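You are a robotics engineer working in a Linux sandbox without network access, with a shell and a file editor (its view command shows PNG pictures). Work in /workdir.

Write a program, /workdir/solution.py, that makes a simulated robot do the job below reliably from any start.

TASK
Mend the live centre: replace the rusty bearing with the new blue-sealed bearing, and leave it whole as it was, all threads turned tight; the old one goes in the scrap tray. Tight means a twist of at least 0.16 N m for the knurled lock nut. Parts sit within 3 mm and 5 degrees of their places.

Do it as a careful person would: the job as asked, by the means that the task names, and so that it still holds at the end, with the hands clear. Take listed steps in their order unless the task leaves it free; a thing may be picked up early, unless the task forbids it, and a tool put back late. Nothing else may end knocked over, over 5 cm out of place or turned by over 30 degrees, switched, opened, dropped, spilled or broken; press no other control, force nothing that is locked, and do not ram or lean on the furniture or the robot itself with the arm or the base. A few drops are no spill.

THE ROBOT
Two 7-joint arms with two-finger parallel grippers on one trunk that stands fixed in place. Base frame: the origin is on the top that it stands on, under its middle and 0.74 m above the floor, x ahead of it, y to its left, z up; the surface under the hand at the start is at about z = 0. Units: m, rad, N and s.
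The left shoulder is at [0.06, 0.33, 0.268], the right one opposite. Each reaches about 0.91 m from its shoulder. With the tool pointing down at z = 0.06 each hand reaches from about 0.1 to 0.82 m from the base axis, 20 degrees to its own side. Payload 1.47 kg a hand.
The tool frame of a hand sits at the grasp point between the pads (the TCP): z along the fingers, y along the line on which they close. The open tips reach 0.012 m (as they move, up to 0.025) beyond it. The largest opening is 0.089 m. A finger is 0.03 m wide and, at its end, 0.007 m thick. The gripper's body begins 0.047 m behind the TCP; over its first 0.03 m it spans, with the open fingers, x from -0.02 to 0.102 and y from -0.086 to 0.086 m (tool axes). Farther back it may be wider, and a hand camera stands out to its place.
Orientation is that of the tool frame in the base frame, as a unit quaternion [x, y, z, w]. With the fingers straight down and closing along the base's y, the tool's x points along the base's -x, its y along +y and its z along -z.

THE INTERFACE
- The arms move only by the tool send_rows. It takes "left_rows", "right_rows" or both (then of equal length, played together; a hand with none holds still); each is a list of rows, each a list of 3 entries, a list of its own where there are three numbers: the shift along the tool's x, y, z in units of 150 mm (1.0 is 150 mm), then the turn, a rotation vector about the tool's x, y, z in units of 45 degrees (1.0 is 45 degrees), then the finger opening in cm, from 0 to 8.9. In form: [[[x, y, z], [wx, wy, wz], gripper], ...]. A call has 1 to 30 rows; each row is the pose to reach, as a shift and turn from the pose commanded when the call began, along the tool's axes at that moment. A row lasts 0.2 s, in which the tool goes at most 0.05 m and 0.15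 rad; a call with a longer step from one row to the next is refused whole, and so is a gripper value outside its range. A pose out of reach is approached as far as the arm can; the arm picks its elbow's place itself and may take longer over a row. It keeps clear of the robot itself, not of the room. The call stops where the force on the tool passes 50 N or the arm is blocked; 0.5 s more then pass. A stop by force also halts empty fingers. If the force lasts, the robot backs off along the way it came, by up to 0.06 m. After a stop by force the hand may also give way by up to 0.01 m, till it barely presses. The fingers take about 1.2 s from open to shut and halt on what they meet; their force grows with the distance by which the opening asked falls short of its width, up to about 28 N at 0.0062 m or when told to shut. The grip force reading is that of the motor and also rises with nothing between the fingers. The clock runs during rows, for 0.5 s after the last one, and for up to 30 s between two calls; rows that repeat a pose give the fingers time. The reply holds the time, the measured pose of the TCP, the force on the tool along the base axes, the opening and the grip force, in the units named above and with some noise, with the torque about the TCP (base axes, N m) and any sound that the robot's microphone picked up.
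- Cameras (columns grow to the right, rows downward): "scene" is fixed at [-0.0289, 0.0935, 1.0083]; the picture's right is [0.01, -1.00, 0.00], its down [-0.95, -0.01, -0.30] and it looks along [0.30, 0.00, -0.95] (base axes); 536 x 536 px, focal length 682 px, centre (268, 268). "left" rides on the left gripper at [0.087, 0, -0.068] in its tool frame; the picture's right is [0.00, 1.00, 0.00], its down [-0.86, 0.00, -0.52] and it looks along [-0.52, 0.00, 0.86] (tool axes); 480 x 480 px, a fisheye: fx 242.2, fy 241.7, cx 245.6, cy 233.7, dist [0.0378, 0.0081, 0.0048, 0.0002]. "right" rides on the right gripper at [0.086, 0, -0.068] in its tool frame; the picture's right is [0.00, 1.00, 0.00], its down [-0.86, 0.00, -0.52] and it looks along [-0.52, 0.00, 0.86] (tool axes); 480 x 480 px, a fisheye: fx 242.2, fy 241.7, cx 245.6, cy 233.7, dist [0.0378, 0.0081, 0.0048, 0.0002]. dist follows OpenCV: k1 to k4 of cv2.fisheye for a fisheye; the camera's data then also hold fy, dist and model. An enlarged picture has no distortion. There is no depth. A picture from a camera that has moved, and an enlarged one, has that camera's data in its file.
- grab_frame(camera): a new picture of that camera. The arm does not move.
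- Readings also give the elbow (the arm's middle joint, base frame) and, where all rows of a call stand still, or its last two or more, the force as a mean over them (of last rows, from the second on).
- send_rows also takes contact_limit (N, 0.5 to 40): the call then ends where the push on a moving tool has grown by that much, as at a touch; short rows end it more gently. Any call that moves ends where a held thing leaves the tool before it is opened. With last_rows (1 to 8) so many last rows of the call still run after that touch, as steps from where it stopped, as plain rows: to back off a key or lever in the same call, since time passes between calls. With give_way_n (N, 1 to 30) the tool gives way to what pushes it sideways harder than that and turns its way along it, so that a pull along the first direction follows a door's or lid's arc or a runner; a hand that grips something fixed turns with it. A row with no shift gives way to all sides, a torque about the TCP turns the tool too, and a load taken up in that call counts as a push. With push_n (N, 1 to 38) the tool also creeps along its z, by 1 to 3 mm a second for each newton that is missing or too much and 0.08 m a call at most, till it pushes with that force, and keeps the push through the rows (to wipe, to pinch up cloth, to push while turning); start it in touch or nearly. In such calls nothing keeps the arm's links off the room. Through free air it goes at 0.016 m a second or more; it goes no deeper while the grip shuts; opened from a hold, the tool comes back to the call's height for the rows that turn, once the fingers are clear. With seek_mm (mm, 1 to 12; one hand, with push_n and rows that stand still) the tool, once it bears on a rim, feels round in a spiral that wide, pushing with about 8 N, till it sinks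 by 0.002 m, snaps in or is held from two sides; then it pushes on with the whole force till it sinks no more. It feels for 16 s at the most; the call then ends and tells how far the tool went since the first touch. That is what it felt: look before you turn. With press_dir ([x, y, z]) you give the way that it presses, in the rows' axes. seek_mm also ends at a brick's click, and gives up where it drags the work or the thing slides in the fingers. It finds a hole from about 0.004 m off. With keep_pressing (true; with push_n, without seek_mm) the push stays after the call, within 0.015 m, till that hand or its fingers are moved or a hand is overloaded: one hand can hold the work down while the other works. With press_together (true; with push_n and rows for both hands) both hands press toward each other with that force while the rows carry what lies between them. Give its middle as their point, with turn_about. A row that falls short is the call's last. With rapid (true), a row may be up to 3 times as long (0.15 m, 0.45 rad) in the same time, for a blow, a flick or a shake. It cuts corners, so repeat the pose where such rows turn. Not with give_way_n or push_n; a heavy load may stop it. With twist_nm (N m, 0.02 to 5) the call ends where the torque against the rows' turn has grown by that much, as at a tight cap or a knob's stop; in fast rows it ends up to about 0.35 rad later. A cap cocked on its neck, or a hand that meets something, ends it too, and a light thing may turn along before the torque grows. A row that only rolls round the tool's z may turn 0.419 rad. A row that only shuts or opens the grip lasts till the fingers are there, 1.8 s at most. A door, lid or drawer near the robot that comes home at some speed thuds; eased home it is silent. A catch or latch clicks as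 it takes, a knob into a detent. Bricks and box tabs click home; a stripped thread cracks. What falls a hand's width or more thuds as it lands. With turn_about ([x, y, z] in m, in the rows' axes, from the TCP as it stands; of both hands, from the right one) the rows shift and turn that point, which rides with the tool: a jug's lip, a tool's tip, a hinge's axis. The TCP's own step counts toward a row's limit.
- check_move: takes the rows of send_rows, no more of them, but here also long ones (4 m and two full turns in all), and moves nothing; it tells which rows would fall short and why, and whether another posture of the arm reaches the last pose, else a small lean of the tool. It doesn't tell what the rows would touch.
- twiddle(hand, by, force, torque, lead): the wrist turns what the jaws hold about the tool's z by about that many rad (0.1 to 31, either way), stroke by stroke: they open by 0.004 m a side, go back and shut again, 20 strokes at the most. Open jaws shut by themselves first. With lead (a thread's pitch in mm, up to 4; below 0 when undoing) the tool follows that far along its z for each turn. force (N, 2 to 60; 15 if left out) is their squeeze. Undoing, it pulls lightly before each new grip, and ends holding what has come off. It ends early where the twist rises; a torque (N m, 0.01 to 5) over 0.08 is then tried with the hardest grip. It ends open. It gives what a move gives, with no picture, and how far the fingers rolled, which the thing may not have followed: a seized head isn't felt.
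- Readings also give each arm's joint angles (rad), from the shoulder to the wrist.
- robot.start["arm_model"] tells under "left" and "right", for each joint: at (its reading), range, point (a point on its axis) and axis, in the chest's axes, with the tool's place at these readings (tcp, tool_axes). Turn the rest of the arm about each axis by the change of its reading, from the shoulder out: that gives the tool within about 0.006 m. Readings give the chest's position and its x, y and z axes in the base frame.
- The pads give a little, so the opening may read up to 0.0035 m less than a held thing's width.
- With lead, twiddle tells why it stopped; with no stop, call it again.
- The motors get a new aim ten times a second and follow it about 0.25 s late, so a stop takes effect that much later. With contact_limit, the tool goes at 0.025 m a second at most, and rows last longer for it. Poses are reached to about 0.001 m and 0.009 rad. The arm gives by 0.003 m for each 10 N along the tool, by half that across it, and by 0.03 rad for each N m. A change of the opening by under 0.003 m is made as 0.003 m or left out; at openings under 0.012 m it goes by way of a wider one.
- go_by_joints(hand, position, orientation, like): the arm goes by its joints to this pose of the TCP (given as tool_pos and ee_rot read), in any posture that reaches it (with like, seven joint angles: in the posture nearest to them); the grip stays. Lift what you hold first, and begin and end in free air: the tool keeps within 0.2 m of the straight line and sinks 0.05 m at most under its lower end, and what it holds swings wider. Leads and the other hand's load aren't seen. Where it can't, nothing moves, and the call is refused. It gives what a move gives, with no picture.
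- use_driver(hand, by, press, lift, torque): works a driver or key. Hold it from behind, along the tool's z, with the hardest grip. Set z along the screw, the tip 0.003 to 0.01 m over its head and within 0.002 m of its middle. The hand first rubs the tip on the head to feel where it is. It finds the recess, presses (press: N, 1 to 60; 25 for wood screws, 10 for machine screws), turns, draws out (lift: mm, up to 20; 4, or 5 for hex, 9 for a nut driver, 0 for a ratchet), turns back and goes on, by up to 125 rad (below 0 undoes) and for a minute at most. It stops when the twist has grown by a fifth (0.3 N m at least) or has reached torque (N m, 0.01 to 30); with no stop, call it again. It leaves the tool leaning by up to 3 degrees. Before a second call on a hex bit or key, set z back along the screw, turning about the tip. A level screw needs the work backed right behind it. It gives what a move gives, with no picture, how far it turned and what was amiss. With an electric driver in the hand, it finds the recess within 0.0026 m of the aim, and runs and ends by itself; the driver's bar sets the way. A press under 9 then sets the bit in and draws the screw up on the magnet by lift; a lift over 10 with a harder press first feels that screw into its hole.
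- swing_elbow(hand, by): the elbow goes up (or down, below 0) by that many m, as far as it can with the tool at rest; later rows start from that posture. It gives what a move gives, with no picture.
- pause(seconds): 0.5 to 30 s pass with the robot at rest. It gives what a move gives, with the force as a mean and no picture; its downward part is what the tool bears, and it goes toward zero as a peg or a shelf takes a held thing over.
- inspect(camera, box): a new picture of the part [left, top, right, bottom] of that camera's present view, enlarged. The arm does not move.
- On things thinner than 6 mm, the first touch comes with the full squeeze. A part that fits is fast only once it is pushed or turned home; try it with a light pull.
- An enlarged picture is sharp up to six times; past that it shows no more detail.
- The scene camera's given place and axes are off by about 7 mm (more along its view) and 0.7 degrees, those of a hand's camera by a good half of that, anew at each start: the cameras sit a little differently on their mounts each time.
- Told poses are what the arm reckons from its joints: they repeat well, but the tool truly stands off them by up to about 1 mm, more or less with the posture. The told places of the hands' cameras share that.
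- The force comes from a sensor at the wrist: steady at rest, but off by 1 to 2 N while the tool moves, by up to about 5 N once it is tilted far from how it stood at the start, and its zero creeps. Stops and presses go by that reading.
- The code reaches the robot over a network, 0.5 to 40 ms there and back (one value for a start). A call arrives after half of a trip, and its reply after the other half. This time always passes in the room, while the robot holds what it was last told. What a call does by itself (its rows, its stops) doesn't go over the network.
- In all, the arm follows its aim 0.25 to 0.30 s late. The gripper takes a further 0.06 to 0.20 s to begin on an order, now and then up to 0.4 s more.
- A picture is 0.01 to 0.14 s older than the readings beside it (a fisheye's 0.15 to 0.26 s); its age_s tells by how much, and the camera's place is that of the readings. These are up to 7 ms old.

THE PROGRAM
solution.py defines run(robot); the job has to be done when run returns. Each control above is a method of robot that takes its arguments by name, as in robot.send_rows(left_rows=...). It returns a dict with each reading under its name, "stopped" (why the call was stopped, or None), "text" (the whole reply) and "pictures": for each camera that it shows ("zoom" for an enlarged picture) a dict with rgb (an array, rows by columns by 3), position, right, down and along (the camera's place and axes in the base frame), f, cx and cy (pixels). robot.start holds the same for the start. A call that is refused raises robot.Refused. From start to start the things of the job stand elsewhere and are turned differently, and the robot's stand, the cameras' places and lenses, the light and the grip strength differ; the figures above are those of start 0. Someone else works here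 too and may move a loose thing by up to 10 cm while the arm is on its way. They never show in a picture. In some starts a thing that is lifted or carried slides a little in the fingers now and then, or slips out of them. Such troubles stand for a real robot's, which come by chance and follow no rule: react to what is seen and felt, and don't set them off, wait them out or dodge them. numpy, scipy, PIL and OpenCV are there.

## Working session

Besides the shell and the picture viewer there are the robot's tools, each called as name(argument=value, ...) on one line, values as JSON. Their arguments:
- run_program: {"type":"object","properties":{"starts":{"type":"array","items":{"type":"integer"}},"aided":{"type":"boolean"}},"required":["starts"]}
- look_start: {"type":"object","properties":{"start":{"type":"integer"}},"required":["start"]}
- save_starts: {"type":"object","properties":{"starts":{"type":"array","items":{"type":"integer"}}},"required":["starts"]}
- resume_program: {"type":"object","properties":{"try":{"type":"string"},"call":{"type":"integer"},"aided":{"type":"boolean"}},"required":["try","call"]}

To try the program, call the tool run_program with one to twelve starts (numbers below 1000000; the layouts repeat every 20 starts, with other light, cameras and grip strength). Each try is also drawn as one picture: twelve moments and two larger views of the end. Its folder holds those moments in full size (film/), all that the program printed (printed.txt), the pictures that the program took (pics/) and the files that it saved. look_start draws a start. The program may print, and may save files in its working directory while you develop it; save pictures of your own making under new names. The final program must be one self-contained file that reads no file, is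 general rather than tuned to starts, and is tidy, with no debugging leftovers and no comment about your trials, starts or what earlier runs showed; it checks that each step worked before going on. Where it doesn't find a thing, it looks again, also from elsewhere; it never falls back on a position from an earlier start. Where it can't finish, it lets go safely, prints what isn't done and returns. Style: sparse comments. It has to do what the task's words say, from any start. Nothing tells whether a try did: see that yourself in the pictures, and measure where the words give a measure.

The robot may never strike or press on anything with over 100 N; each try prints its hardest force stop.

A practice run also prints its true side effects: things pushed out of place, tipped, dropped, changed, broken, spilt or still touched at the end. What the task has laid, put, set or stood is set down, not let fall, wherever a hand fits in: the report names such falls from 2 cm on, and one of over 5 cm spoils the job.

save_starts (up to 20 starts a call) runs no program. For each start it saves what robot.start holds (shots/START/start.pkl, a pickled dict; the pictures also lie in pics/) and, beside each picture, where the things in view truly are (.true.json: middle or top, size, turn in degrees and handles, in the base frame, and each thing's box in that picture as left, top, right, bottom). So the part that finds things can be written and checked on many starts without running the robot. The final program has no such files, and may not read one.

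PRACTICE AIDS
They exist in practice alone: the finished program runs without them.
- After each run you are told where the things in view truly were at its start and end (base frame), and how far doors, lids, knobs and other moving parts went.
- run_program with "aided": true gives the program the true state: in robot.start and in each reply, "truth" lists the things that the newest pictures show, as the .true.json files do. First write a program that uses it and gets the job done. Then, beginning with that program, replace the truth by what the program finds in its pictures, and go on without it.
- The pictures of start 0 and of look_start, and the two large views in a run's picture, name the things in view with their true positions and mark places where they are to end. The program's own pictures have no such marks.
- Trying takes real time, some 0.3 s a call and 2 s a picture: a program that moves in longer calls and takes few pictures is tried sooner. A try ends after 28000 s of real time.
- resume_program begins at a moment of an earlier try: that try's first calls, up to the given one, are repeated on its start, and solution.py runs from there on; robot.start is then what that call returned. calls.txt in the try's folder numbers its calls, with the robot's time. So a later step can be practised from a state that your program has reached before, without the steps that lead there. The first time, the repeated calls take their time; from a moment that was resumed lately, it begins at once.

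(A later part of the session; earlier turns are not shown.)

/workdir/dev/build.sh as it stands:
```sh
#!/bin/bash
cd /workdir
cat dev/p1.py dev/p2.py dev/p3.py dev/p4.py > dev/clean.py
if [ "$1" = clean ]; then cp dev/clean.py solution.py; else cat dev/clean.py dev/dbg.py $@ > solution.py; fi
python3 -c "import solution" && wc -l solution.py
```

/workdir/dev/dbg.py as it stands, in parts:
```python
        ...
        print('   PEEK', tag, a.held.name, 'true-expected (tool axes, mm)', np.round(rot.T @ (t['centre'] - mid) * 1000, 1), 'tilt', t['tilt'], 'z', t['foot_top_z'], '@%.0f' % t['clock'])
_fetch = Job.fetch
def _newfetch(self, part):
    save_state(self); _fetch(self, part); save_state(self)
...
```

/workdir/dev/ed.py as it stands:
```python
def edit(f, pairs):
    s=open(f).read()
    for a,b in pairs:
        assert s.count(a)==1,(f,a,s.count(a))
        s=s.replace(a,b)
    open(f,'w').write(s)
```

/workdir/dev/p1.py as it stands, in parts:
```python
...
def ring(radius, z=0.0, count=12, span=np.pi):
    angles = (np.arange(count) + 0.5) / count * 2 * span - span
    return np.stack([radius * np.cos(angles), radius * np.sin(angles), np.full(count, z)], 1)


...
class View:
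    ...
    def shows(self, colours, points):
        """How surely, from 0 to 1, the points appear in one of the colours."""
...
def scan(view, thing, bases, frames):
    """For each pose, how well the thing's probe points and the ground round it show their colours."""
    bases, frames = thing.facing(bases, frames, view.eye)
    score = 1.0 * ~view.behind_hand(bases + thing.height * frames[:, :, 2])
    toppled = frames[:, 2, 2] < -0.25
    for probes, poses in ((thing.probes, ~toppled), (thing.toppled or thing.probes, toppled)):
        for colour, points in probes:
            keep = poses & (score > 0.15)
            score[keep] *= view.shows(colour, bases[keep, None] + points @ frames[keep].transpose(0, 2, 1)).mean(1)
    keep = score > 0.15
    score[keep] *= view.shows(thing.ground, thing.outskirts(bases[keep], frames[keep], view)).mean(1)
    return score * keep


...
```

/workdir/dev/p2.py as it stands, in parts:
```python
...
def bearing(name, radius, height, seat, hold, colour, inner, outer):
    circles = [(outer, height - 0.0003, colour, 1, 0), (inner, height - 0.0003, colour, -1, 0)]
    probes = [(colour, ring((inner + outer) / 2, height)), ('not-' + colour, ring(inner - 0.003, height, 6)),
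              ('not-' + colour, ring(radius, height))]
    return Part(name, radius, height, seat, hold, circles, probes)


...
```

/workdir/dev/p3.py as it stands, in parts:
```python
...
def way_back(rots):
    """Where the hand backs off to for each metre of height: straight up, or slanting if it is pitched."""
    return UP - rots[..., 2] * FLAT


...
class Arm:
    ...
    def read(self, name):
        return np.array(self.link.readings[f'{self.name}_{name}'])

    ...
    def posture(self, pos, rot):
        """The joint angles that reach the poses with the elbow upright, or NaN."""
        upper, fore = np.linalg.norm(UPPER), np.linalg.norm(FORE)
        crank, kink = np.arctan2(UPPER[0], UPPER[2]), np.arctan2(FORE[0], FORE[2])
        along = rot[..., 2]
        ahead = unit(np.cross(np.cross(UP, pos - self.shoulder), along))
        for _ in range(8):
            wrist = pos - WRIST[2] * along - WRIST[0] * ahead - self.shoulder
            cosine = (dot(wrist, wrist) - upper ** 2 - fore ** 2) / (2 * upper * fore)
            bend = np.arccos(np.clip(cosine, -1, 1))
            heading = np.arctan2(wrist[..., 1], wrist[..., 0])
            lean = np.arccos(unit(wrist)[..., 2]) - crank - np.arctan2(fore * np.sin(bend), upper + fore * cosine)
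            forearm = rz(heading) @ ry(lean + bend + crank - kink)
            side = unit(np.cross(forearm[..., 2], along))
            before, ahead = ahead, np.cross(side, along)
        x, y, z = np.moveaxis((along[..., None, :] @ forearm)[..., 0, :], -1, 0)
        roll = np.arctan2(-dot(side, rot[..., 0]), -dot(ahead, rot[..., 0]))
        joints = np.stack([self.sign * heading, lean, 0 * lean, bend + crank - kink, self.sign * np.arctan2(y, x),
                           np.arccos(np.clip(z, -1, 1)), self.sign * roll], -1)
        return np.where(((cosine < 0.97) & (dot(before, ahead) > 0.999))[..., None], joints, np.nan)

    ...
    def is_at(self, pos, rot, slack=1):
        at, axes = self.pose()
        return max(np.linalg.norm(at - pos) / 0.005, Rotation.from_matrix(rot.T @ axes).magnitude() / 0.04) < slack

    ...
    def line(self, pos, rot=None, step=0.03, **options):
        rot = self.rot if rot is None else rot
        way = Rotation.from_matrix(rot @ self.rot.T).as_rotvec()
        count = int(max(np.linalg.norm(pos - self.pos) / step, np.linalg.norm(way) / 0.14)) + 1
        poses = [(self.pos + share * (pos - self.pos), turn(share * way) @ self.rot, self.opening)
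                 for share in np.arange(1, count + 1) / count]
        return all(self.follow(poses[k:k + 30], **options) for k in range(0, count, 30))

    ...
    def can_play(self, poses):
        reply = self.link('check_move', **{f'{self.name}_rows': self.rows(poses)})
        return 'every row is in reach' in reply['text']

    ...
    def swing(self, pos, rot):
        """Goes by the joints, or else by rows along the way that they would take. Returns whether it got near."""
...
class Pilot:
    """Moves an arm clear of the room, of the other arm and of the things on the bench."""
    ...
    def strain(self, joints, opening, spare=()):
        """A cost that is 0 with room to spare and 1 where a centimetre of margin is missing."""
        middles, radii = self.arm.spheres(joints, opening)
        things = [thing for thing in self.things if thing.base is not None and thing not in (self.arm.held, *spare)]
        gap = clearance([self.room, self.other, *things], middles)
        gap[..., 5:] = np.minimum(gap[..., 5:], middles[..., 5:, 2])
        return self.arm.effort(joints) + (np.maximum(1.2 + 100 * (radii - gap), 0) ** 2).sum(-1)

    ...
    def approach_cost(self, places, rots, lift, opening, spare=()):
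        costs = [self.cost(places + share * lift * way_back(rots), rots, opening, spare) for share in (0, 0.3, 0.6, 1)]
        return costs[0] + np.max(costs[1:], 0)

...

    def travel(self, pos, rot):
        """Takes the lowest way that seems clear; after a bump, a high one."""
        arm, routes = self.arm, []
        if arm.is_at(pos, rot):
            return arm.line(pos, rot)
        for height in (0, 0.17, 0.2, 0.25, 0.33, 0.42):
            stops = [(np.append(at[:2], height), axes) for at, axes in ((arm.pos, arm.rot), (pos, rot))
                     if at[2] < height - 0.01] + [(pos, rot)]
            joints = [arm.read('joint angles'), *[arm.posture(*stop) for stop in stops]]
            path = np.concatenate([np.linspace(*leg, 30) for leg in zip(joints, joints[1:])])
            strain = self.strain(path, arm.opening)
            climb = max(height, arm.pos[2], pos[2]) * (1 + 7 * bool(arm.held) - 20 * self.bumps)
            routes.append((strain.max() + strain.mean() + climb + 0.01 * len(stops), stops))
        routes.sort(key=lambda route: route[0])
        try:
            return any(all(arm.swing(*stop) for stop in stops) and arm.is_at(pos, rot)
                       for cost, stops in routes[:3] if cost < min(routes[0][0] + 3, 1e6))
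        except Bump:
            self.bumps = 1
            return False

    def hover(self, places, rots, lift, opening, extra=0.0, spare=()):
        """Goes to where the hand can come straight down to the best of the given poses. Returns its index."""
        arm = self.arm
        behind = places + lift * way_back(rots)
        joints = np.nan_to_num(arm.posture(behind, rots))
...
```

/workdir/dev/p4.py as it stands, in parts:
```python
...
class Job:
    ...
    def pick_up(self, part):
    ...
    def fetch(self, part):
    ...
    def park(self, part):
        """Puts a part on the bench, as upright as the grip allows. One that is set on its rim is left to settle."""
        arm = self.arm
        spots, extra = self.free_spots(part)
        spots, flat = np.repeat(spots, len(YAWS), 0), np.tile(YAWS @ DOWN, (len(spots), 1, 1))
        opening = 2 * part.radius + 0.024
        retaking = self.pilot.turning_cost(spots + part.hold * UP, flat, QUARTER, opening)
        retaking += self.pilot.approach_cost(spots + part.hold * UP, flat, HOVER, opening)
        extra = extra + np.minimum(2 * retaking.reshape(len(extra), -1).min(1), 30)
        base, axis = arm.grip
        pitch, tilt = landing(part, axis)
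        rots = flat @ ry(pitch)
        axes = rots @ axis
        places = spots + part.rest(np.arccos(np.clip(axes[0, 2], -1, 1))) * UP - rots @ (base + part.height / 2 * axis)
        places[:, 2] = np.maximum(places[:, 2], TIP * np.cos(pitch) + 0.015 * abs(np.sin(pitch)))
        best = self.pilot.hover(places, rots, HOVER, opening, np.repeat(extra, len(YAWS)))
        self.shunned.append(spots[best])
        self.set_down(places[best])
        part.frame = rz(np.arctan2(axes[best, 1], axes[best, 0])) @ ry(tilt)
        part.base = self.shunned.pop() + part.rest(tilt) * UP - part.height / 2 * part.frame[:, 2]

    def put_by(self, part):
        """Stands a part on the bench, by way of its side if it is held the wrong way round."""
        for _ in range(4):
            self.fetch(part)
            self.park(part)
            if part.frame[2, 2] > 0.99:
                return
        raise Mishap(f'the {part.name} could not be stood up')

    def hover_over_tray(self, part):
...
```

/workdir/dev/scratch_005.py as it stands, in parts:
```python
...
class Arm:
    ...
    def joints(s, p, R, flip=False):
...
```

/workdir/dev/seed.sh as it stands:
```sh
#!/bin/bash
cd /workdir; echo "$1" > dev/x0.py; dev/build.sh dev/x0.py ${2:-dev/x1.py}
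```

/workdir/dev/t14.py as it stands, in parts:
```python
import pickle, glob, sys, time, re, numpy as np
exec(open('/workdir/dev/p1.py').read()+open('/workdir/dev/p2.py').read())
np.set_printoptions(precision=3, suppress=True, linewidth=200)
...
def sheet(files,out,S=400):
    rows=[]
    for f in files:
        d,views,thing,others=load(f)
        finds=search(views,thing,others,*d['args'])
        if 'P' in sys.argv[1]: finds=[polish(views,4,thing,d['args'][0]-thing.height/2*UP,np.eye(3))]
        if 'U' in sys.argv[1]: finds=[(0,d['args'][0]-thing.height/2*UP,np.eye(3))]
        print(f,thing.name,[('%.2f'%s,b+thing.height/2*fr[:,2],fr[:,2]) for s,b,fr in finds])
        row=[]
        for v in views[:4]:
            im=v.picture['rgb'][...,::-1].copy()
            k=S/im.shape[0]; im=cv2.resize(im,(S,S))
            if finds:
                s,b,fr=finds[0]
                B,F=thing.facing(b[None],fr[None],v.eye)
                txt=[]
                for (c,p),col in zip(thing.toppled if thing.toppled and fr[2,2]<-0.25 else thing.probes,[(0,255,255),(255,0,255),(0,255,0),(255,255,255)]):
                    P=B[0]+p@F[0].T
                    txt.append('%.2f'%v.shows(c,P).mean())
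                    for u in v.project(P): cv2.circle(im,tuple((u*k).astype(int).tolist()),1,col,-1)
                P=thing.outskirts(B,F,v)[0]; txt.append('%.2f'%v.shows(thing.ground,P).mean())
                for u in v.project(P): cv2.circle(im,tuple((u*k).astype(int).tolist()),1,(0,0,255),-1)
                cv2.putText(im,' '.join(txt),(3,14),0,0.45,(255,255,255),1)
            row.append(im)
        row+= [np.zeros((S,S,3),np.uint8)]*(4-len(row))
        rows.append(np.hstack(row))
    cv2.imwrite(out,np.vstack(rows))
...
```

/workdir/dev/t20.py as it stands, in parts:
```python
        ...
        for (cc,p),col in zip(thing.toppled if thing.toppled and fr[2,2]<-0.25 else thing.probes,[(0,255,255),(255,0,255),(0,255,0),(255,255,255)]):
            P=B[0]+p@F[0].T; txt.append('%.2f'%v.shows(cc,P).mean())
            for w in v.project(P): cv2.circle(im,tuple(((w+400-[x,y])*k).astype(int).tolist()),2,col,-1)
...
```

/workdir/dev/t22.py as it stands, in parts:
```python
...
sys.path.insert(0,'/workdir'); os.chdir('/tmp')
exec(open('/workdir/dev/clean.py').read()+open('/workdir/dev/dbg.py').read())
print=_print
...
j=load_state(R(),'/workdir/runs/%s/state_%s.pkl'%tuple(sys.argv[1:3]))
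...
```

View /workdir/dev/o.png

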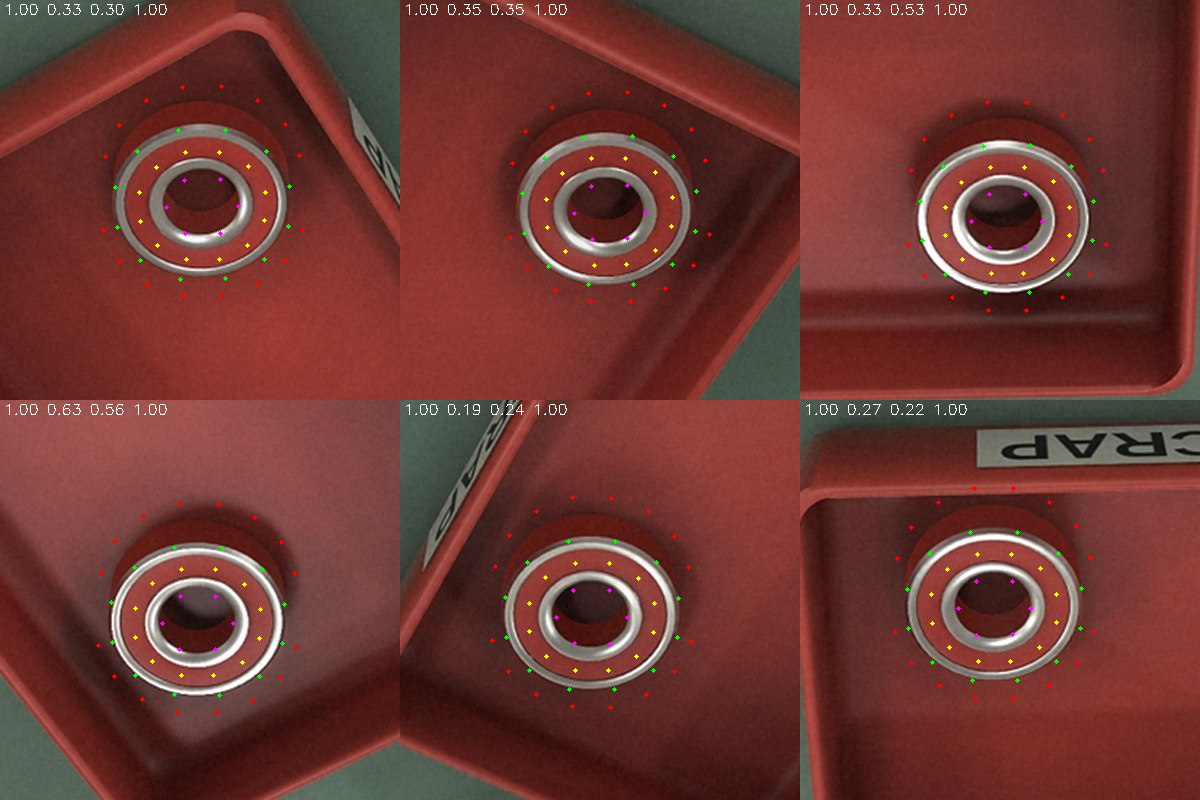

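```bash
cd /workdir; python3 - <<'E'
exec(open('dev/ed.py').read())
edit('dev/p1.py',[
('''    """For each pose, how well the thing's probe points and the ground round it show their colours."""
''','''    """For each pose, how well the thing's probes and the ground round it show their colours.

    A probe is a set of points, or several such sets that may stand in for each other.
    """
'''),
('''            score[keep] *= view.shows(colour, bases[keep, None] + points @ frames[keep].transpose(0, 2, 1)).mean(1)
''','''            placed = bases[keep, None, None] + points @ frames[keep, None].swapaxes(2, 3)
            score[keep] *= view.shows(colour, placed).max(1).mean(1)
'''),
])
edit('dev/p2.py',[
('''    probes = [(colour, ring((inner + outer) / 2, height)), ('not-' + colour, ring(inner - 0.003, height, 6)),
              ('not-' + colour, ring(radius, height))]
''','''    probes = [(colour, ring((inner + outer) / 2, height)),
              ('not-' + colour, np.array([ring(inner - inset, height, 6) for inset in (0.0013, 0.003)])),
              ('not-' + colour, np.array([ring(radius - inset, height) for inset in (0, 0.0012)]))]
'''),
])
edit('dev/p3.py',[
('''    def travel(self, pos, rot):
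        """Takes the lowest way that seems clear; after a bump, a high one."""
        arm, routes = self.arm, []
        if arm.is_at(pos, rot):
            return arm.line(pos, rot)
        for height''','''    def routes(self, pos, rot):
        """Ways to a pose as (cost, strain beyond that at its ends, stops). Low ones come first, unless there was a bump."""
        arm, routes = self.arm, []
        for height'''),
('''            routes.append((strain.max() + strain.mean() + climb + 0.01 * len(stops), stops))
        routes.sort(key=lambda route: route[0])
        try:
            return any(all(arm.swing(*stop) for stop in stops) and arm.is_at(pos, rot)
                       for cost, stops in routes[:3] if cost < min(routes[0][0] + 3, 1e6))
''','''            routes.append((strain.max() + strain.mean() + climb + 0.01 * len(stops),
                           strain.max() - strain[[0, -1]].max(), stops))
        return sorted(routes, key=lambda route: route[0])[:3]

    def travel(self, pos, rot):
        arm = self.arm
        if arm.is_at(pos, rot):
            return arm.line(pos, rot)
        routes = self.routes(pos, rot)
        try:
            return any(all(arm.swing(*stop) for stop in stops) and arm.is_at(pos, rot)
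                       for cost, squeeze, stops in routes if cost < routes[0][0] + 3 and squeeze < 100)
'''),
('''        for _ in range(8):
            best = np.argmin(cost)
            if cost[best] > 100:
                break
            if self.travel(behind[best], rots[best]) and arm.can_play([(places[best], rots[best], arm.opening)]):
                return best
            cost += 4 * np.exp(-abs(joints - joints[best]).max(-1) / 0.5)
            cost[best] = np.inf
''','''        routed, tries = set(), 8
        while tries and cost.min() < 100:
            best = np.argmin(cost)
            alike = np.exp(-abs(joints - joints[best]).max(-1) / 0.5)
            if best not in routed and len(routed) < 25:
                routed.add(best)
                cost += np.fmin(self.routes(behind[best], rots[best])[0][1], 100) / 2 * alike
            elif self.travel(behind[best], rots[best]) and arm.can_play([(places[best], rots[best], arm.opening)]):
                return best
            else:
                cost += 4 * alike
                cost[best], tries = np.inf, tries - 1
'''),
])
E
sed -i 's/P=B\[0\]+p@F\[0\].T;/P=B[0]+p.reshape(-1,3)@F[0].T;/; s/P=B\[0\]+p@F\[0\].T$/P=B[0]+p.reshape(-1,3)@F[0].T/' dev/t20.py dev/t14.py
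dev/build.sh; python3 dev/t20.py 034_start164 130 "[0.244,-0.177,0.0095]" 0.04; cat dev/t26.py
```

```text
1456 solution.py
[]
import sys; A=sys.argv[:]; sys.argv.append('x')
exec(open('/workdir/dev/t14.py').read().split("if __name__")[0])
want=A[2].split(',') if len(A)>2 else None
if len(A)>3: exec(A[3])
T,F=[],[]
for f in sorted(glob.glob('/workdir/runs/%s/search_*.pkl'%A[1]),key=lambda f:(f.split('search_')[0],int(f.split('_')[-1][:-4]))):
    d=pickle.load(open(f,'rb'))
    t=d.get('truth')
    if d['args'][1]>0.1 or not t or (want and str(d['thing']) not in want): continue
    d,views,thing,others=load(f)
    s,b,fr=locate(views,thing,others,d['args'][0],np.eye(3))
    mid=b+thing.height/2*fr[:,2]; tilt=np.degrees(np.arccos(np.clip(fr[2,2],-1,1)))
    tt=t['tilt'] if not thing.squat else min(t['tilt'],180-t['tilt'])
    err=np.linalg.norm(mid-t['centre'])
    there=np.linalg.norm((t['centre']-d['args'][0])[:2])<max(0.02,thing.size)+0.004
    ok=err<0.006 and abs(tilt-tt)<15
    if there: T.append((s,ok))
    else: F.append(s)
    if (there and (not ok or s<0.55)) or (not there and s>0.38):
        print(f[14:-4],thing.name,len(views),'THERE' if there else 'false','%.2f'%s,mid,'%.0f'%tilt,'T',t['centre'],t['tilt'],'err %.1f'%(1000*err))
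T=np.array(T); print('true',len(T),'right',int(T[:,1].sum()),'median %.2f'%np.median(T[:,0]),'false',len(F),'max',np.sort(F)[-4:])
```

```bash
cd /workdir; python3 dev/t20.py 034_start164 150 "[0.244,-0.177,0.0095]" 0.04; python3 dev/t26.py '0*' 5,8 2>&1 | tail -20
```

```text
[(np.float64(0.93), array([ 0.242, -0.179,  0.009]), array([0., 0., 1.]))]
017_start8/search_339 red bearing 6 false 0.94 [ 0.161 -0.067  0.015] 40 T [0.177, 0.158, 0.006] 0 err 226.2
017_start8/search_407 blue bearing 4 false 0.81 [ 0.218 -0.131  0.026] 18 T [0.163, 0.048, 0.006] 0 err 188.7
017_start8/search_452 blue bearing 4 false 0.81 [ 0.218 -0.132  0.025] 19 T [0.163, 0.048, 0.006] 0 err 189.1
017_start8/search_511 blue bearing 4 false 0.80 [ 0.217 -0.132  0.026] 13 T [0.163, 0.048, 0.006] 0 err 188.8
017_start8/search_525 blue bearing 4 false 0.81 [ 0.218 -0.132  0.026] 15 T [0.163, 0.048, 0.006] 0 err 189.3
017_start8/search_568 blue bearing 4 false 0.81 [ 0.217 -0.132  0.025] 15 T [0.163, 0.048, 0.006] 0 err 189.2
017_start8/search_623 blue bearing 4 false 0.81 [ 0.218 -0.132  0.025] 15 T [0.163, 0.048, 0.006] 0 err 189.4
017_start8/search_682 blue bearing 4 false 0.79 [ 0.217 -0.132  0.026] 17 T [0.163, 0.048, 0.006] 0 err 188.7
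017_start8/search_700 blue bearing 4 false 0.82 [ 0.218 -0.132  0.026] 16 T [0.163, 0.048, 0.006] 0 err 189.2
023_start74/search_285 red bearing 4 false 1.00 [-0.154 -0.2    0.005] 0 T [0.141, -0.057, 0.072] 0 err 335.1
024_start85/search_260 red bearing 6 false 1.00 [ 0.235 -0.09   0.005] 0 T [0.21, 0.01, 0.072] 0 err 122.6
true 42 right 42 median 1.00 false 59 max [0.815 0.944 1.    1.   ]
```

```bash
cd /workdir; python3 - <<'E'
exec(open('dev/ed.py').read())
edit('dev/p4.py',[
('''        self.fetch(part)
        if not self.centred:
            self.put_by(part)
            self.pick_up(part)
        self.centred = False
''','''        retrying = self.arm.held
        self.fetch(part)
        if retrying or self.arm.grip[1][2] > -0.998 or (part.sided and not self.centred):
            self.put_by(part)
            self.pick_up(part)
'''),
])
E
dev/build.sh; ls runs/034_start214 | grep state | tr '\n' ' '
cat > dev/t28.py <<'E'
import sys
A=sys.argv[:]
src=open('/workdir/dev/t22.py').read().split('def hover(')[0]
exec(src)
import matplotlib; matplotlib.use('Agg'); import matplotlib.pyplot as plt
part=arm.held
def hover(self, places, rots, lift, opening, extra=0.0, spare=()):
    cost=self.approach_cost(places, rots, lift, opening, spare)+extra
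    c=cost.reshape(-1,16).min(1); k=cost.reshape(-1,16).argmin(1)+16*np.arange(len(c))
    for i in np.argsort(c)[:12]:
        r=self.routes(places[k[i]]+lift*way_back(rots[k[i]]),rots[k[i]])[0]
        print(places[k[i]].round(3),'total %.1f extra %.1f route %.1f squeeze %.1f h %s'%(c[i],extra[k[i]],r[0],r[1],[round(s[0][2],2) for s in r[2]]))
    plt.figure(figsize=(9,9)); plt.scatter(-places[k,1],places[k,0],c=np.minimum(c,20),s=200,cmap='jet'); plt.colorbar()
    for t in j.things:
        if t.base is not None: plt.text(-t.base[1],t.base[0],t.name[:4])
    plt.plot([0,0.33,-0.33],[0,0.06,0.06],'kx'); plt.axis('equal'); plt.savefig('/workdir/dev/o.png'); sys.exit()
Pilot.hover=hover
j.park(part)
E
python3 dev/t28.py 034_start214 335
```

```text
1456 solution.py
state_115.pkl state_121.pkl state_16.pkl state_176.pkl state_184.pkl state_192.pkl state_200.pkl state_209.pkl state_215.pkl state_222.pkl state_236.pkl state_24.pkl state_249.pkl state_323.pkl state_335.pkl state_414.pkl state_430.pkl state_446.pkl state_462.pkl state_478.pkl state_494.pkl state_510.pkl state_526.pkl state_542.pkl state_558.pkl state_73.pkl at [-0.0456 -0.0927  0.1373] [ 1.97  -0.649  0.021  2.88   0.016  0.911 -2.344] blue bearing [('plate', array([ 0.1413, -0.0566,  0.    ])), ('scrap tray', array([ 0.3535, -0.2681,  0.    ])), ('spindle', array([ 0.1413, -0.0566,  0.    ])), ('cone head', array([ 0.2831, -0.3983,  0.    ])), ('lock nut', array([ 0.2682, -0.154 ,  0.    ])), ('red bearing', array([ 0.4031, -0.3977,  0.    ])), ('spacer', array([ 0.0489, -0.0949,  0.    ])), ('rusty bearing', array([ 0.3533, -0.2686,  0.004 ])), ('blue bearing', array([-0.0433, -0.0872,  0.    ]))]
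walls [(array([-0.7121,  0.7021,  0.    ]), np.float64(0.4007440031970043)), (array([ 0.7121, -0.7021, -0.    ]), np.float64(1.3968438044999685)), (array([ 0.7021,  0.7121, -0.    ]), np.float64(0.5091906691978288))]Traceback (most recent call last):
  File "/workdir/dev/t28.py", line 5, in <module>
    import matplotlib; matplotlib.use('Agg'); import matplotlib.pyplot as plt
    ^^^^^^^^^^^^^^^^^
ModuleNotFoundError: No module named 'matplotlib'
```

```bash
cd /workdir; python3 - <<'E'
s=open('dev/t28.py').read()
s=s.replace("import matplotlib; matplotlib.use('Agg'); import matplotlib.pyplot as plt\n","")
a=s.index("    plt.figure"); b=s.index("Pilot.hover=hover")
s=s[:a]+'''    im=np.full((900,900,3),255,np.uint8); uv=lambda p:(int(450-(p[1]-j.plate.base[1])*900),int(450-(p[0]-j.plate.base[0])*900))
    for i in range(len(c)):
        col=cv2.applyColorMap(np.array([[int(min(c[i],20)*12.7)]],np.uint8),cv2.COLORMAP_JET)[0,0].tolist()
        cv2.circle(im,uv(places[k[i]]),11,col,-1); cv2.putText(im,'%.0f'%min(c[i],99),(uv(places[k[i]])[0]-8,uv(places[k[i]])[1]+4),0,0.4,(0,0,0),1)
    for t in j.things:
        if t.base is not None: cv2.putText(im,t.name[:4],uv(t.base),0,0.5,(0,0,0),1); cv2.circle(im,uv(t.base),3,(0,0,0),-1)
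    for p in ([0,0],[0.06,0.33],[0.06,-0.33]): cv2.circle(im,uv(p),45,(0,0,0),1)
    cv2.imwrite('/workdir/dev/o.png',im); sys.exit()
'''+s[b:]
open('dev/t28.py','w').write(s)
E
python3 dev/t28.py 034_start214 335 | tail -12
```

```text
[-0.013  0.147  0.025] total 8.7 extra 8.5 route 36.4 squeeze 27.8 h [np.float64(0.42), np.float64(0.42), np.float64(0.14)]
[0.013 0.116 0.025] total 10.1 extra 9.9 route 31.3 squeeze 26.6 h [np.float64(0.33), np.float64(0.33), np.float64(0.14)]
[-0.192 -0.008  0.025] total 15.3 extra 14.2 route 33.0 squeeze 22.8 h [np.float64(0.14)]
[0.053 0.142 0.025] total 19.0 extra 18.3 route 17.2 squeeze 11.5 h [np.float64(0.33), np.float64(0.33), np.float64(0.14)]
[-0.024  0.163  0.025] total 19.7 extra 18.2 route 35.2 squeeze 26.0 h [np.float64(0.42), np.float64(0.42), np.float64(0.14)]
[-0.104 -0.095  0.025] total 22.4 extra 22.3 route 1.4 squeeze 0.2 h [np.float64(0.14)]
[ 0.223 -0.123  0.025] total 22.7 extra 22.7 route 6.6 squeeze 3.6 h [np.float64(0.33), np.float64(0.33), np.float64(0.14)]
[-0.094 -0.148  0.025] total 26.0 extra 23.5 route 2.0 squeeze 0.7 h [np.float64(0.14)]
[0.023 0.1   0.025] total 29.0 extra 28.9 route 30.8 squeeze 25.9 h [np.float64(0.33), np.float64(0.33), np.float64(0.14)]
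[-0.139 -0.088  0.025] total 29.6 extra 29.6 route 1.4 squeeze 0.2 h [np.float64(0.14)]
[ 0.208 -0.138  0.025] total 34.9 extra 33.2 route 3.0 squeeze 0.3 h [np.float64(0.33), np.float64(0.33), np.float64(0.14)]
[-0.079 -0.091  0.025] total 35.1 extra 34.9 route 1.3 squeeze 0.1 h [np.float64(0.14)]
```

View /workdir/dev/o.png

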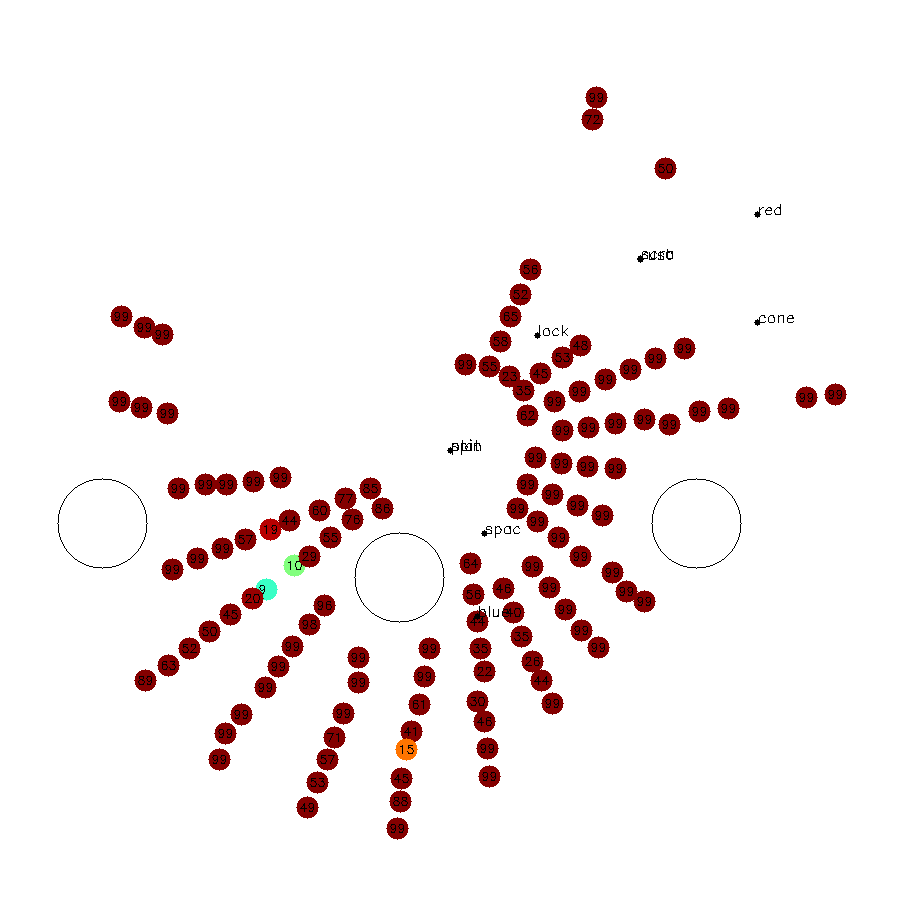

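```bash
cd /workdir; python3 - <<'E'
exec(open('dev/ed.py').read())
edit('dev/p3.py',[("[0][1], 100) / 2 * alike","[0][1], 100) * alike")])
edit('dev/p4.py',[("np.minimum(2 * retaking.reshape(len(extra), -1).min(1), 30)","np.minimum(2 * retaking.reshape(len(extra), -1).min(1), 30 if part.sided else 8)")])
E
cat >> dev/x5.py <<'E'
_htp = Job.hover_to_pick
def _cramped(self, part):
    place, roomy = _htp(self, part)
    return place, roomy and (part.sided or not CRAMP)
Job.hover_to_pick = _cramped
E
python3 - <<'E'
exec(open('/workdir/dev/ed.py').read())
edit('/workdir/dev/dbg.py',[("_fetch = Job.fetch\n","""_travel = Pilot.travel
def _newtravel(self, pos, rot):
    r = self.routes(pos, rot)[0]
    if not r[1] < 3: print('   SQUEEZE %.1f cost %.1f' % (r[1], r[0]), self.arm.pos, pos, self.arm.held and self.arm.held.name)
    return _travel(self, pos, rot)
Pilot.travel = _newtravel
_fetch = Job.fetch
""")])
E
dev/seed.sh "PDROP={'cone':0.4,'nut':0.3,'blue':0.3,'red':0.3,'spacer':0.3,'rusty':0.3}; CRAMP=1" dev/x5.py
```

```text
1500 solution.py
```

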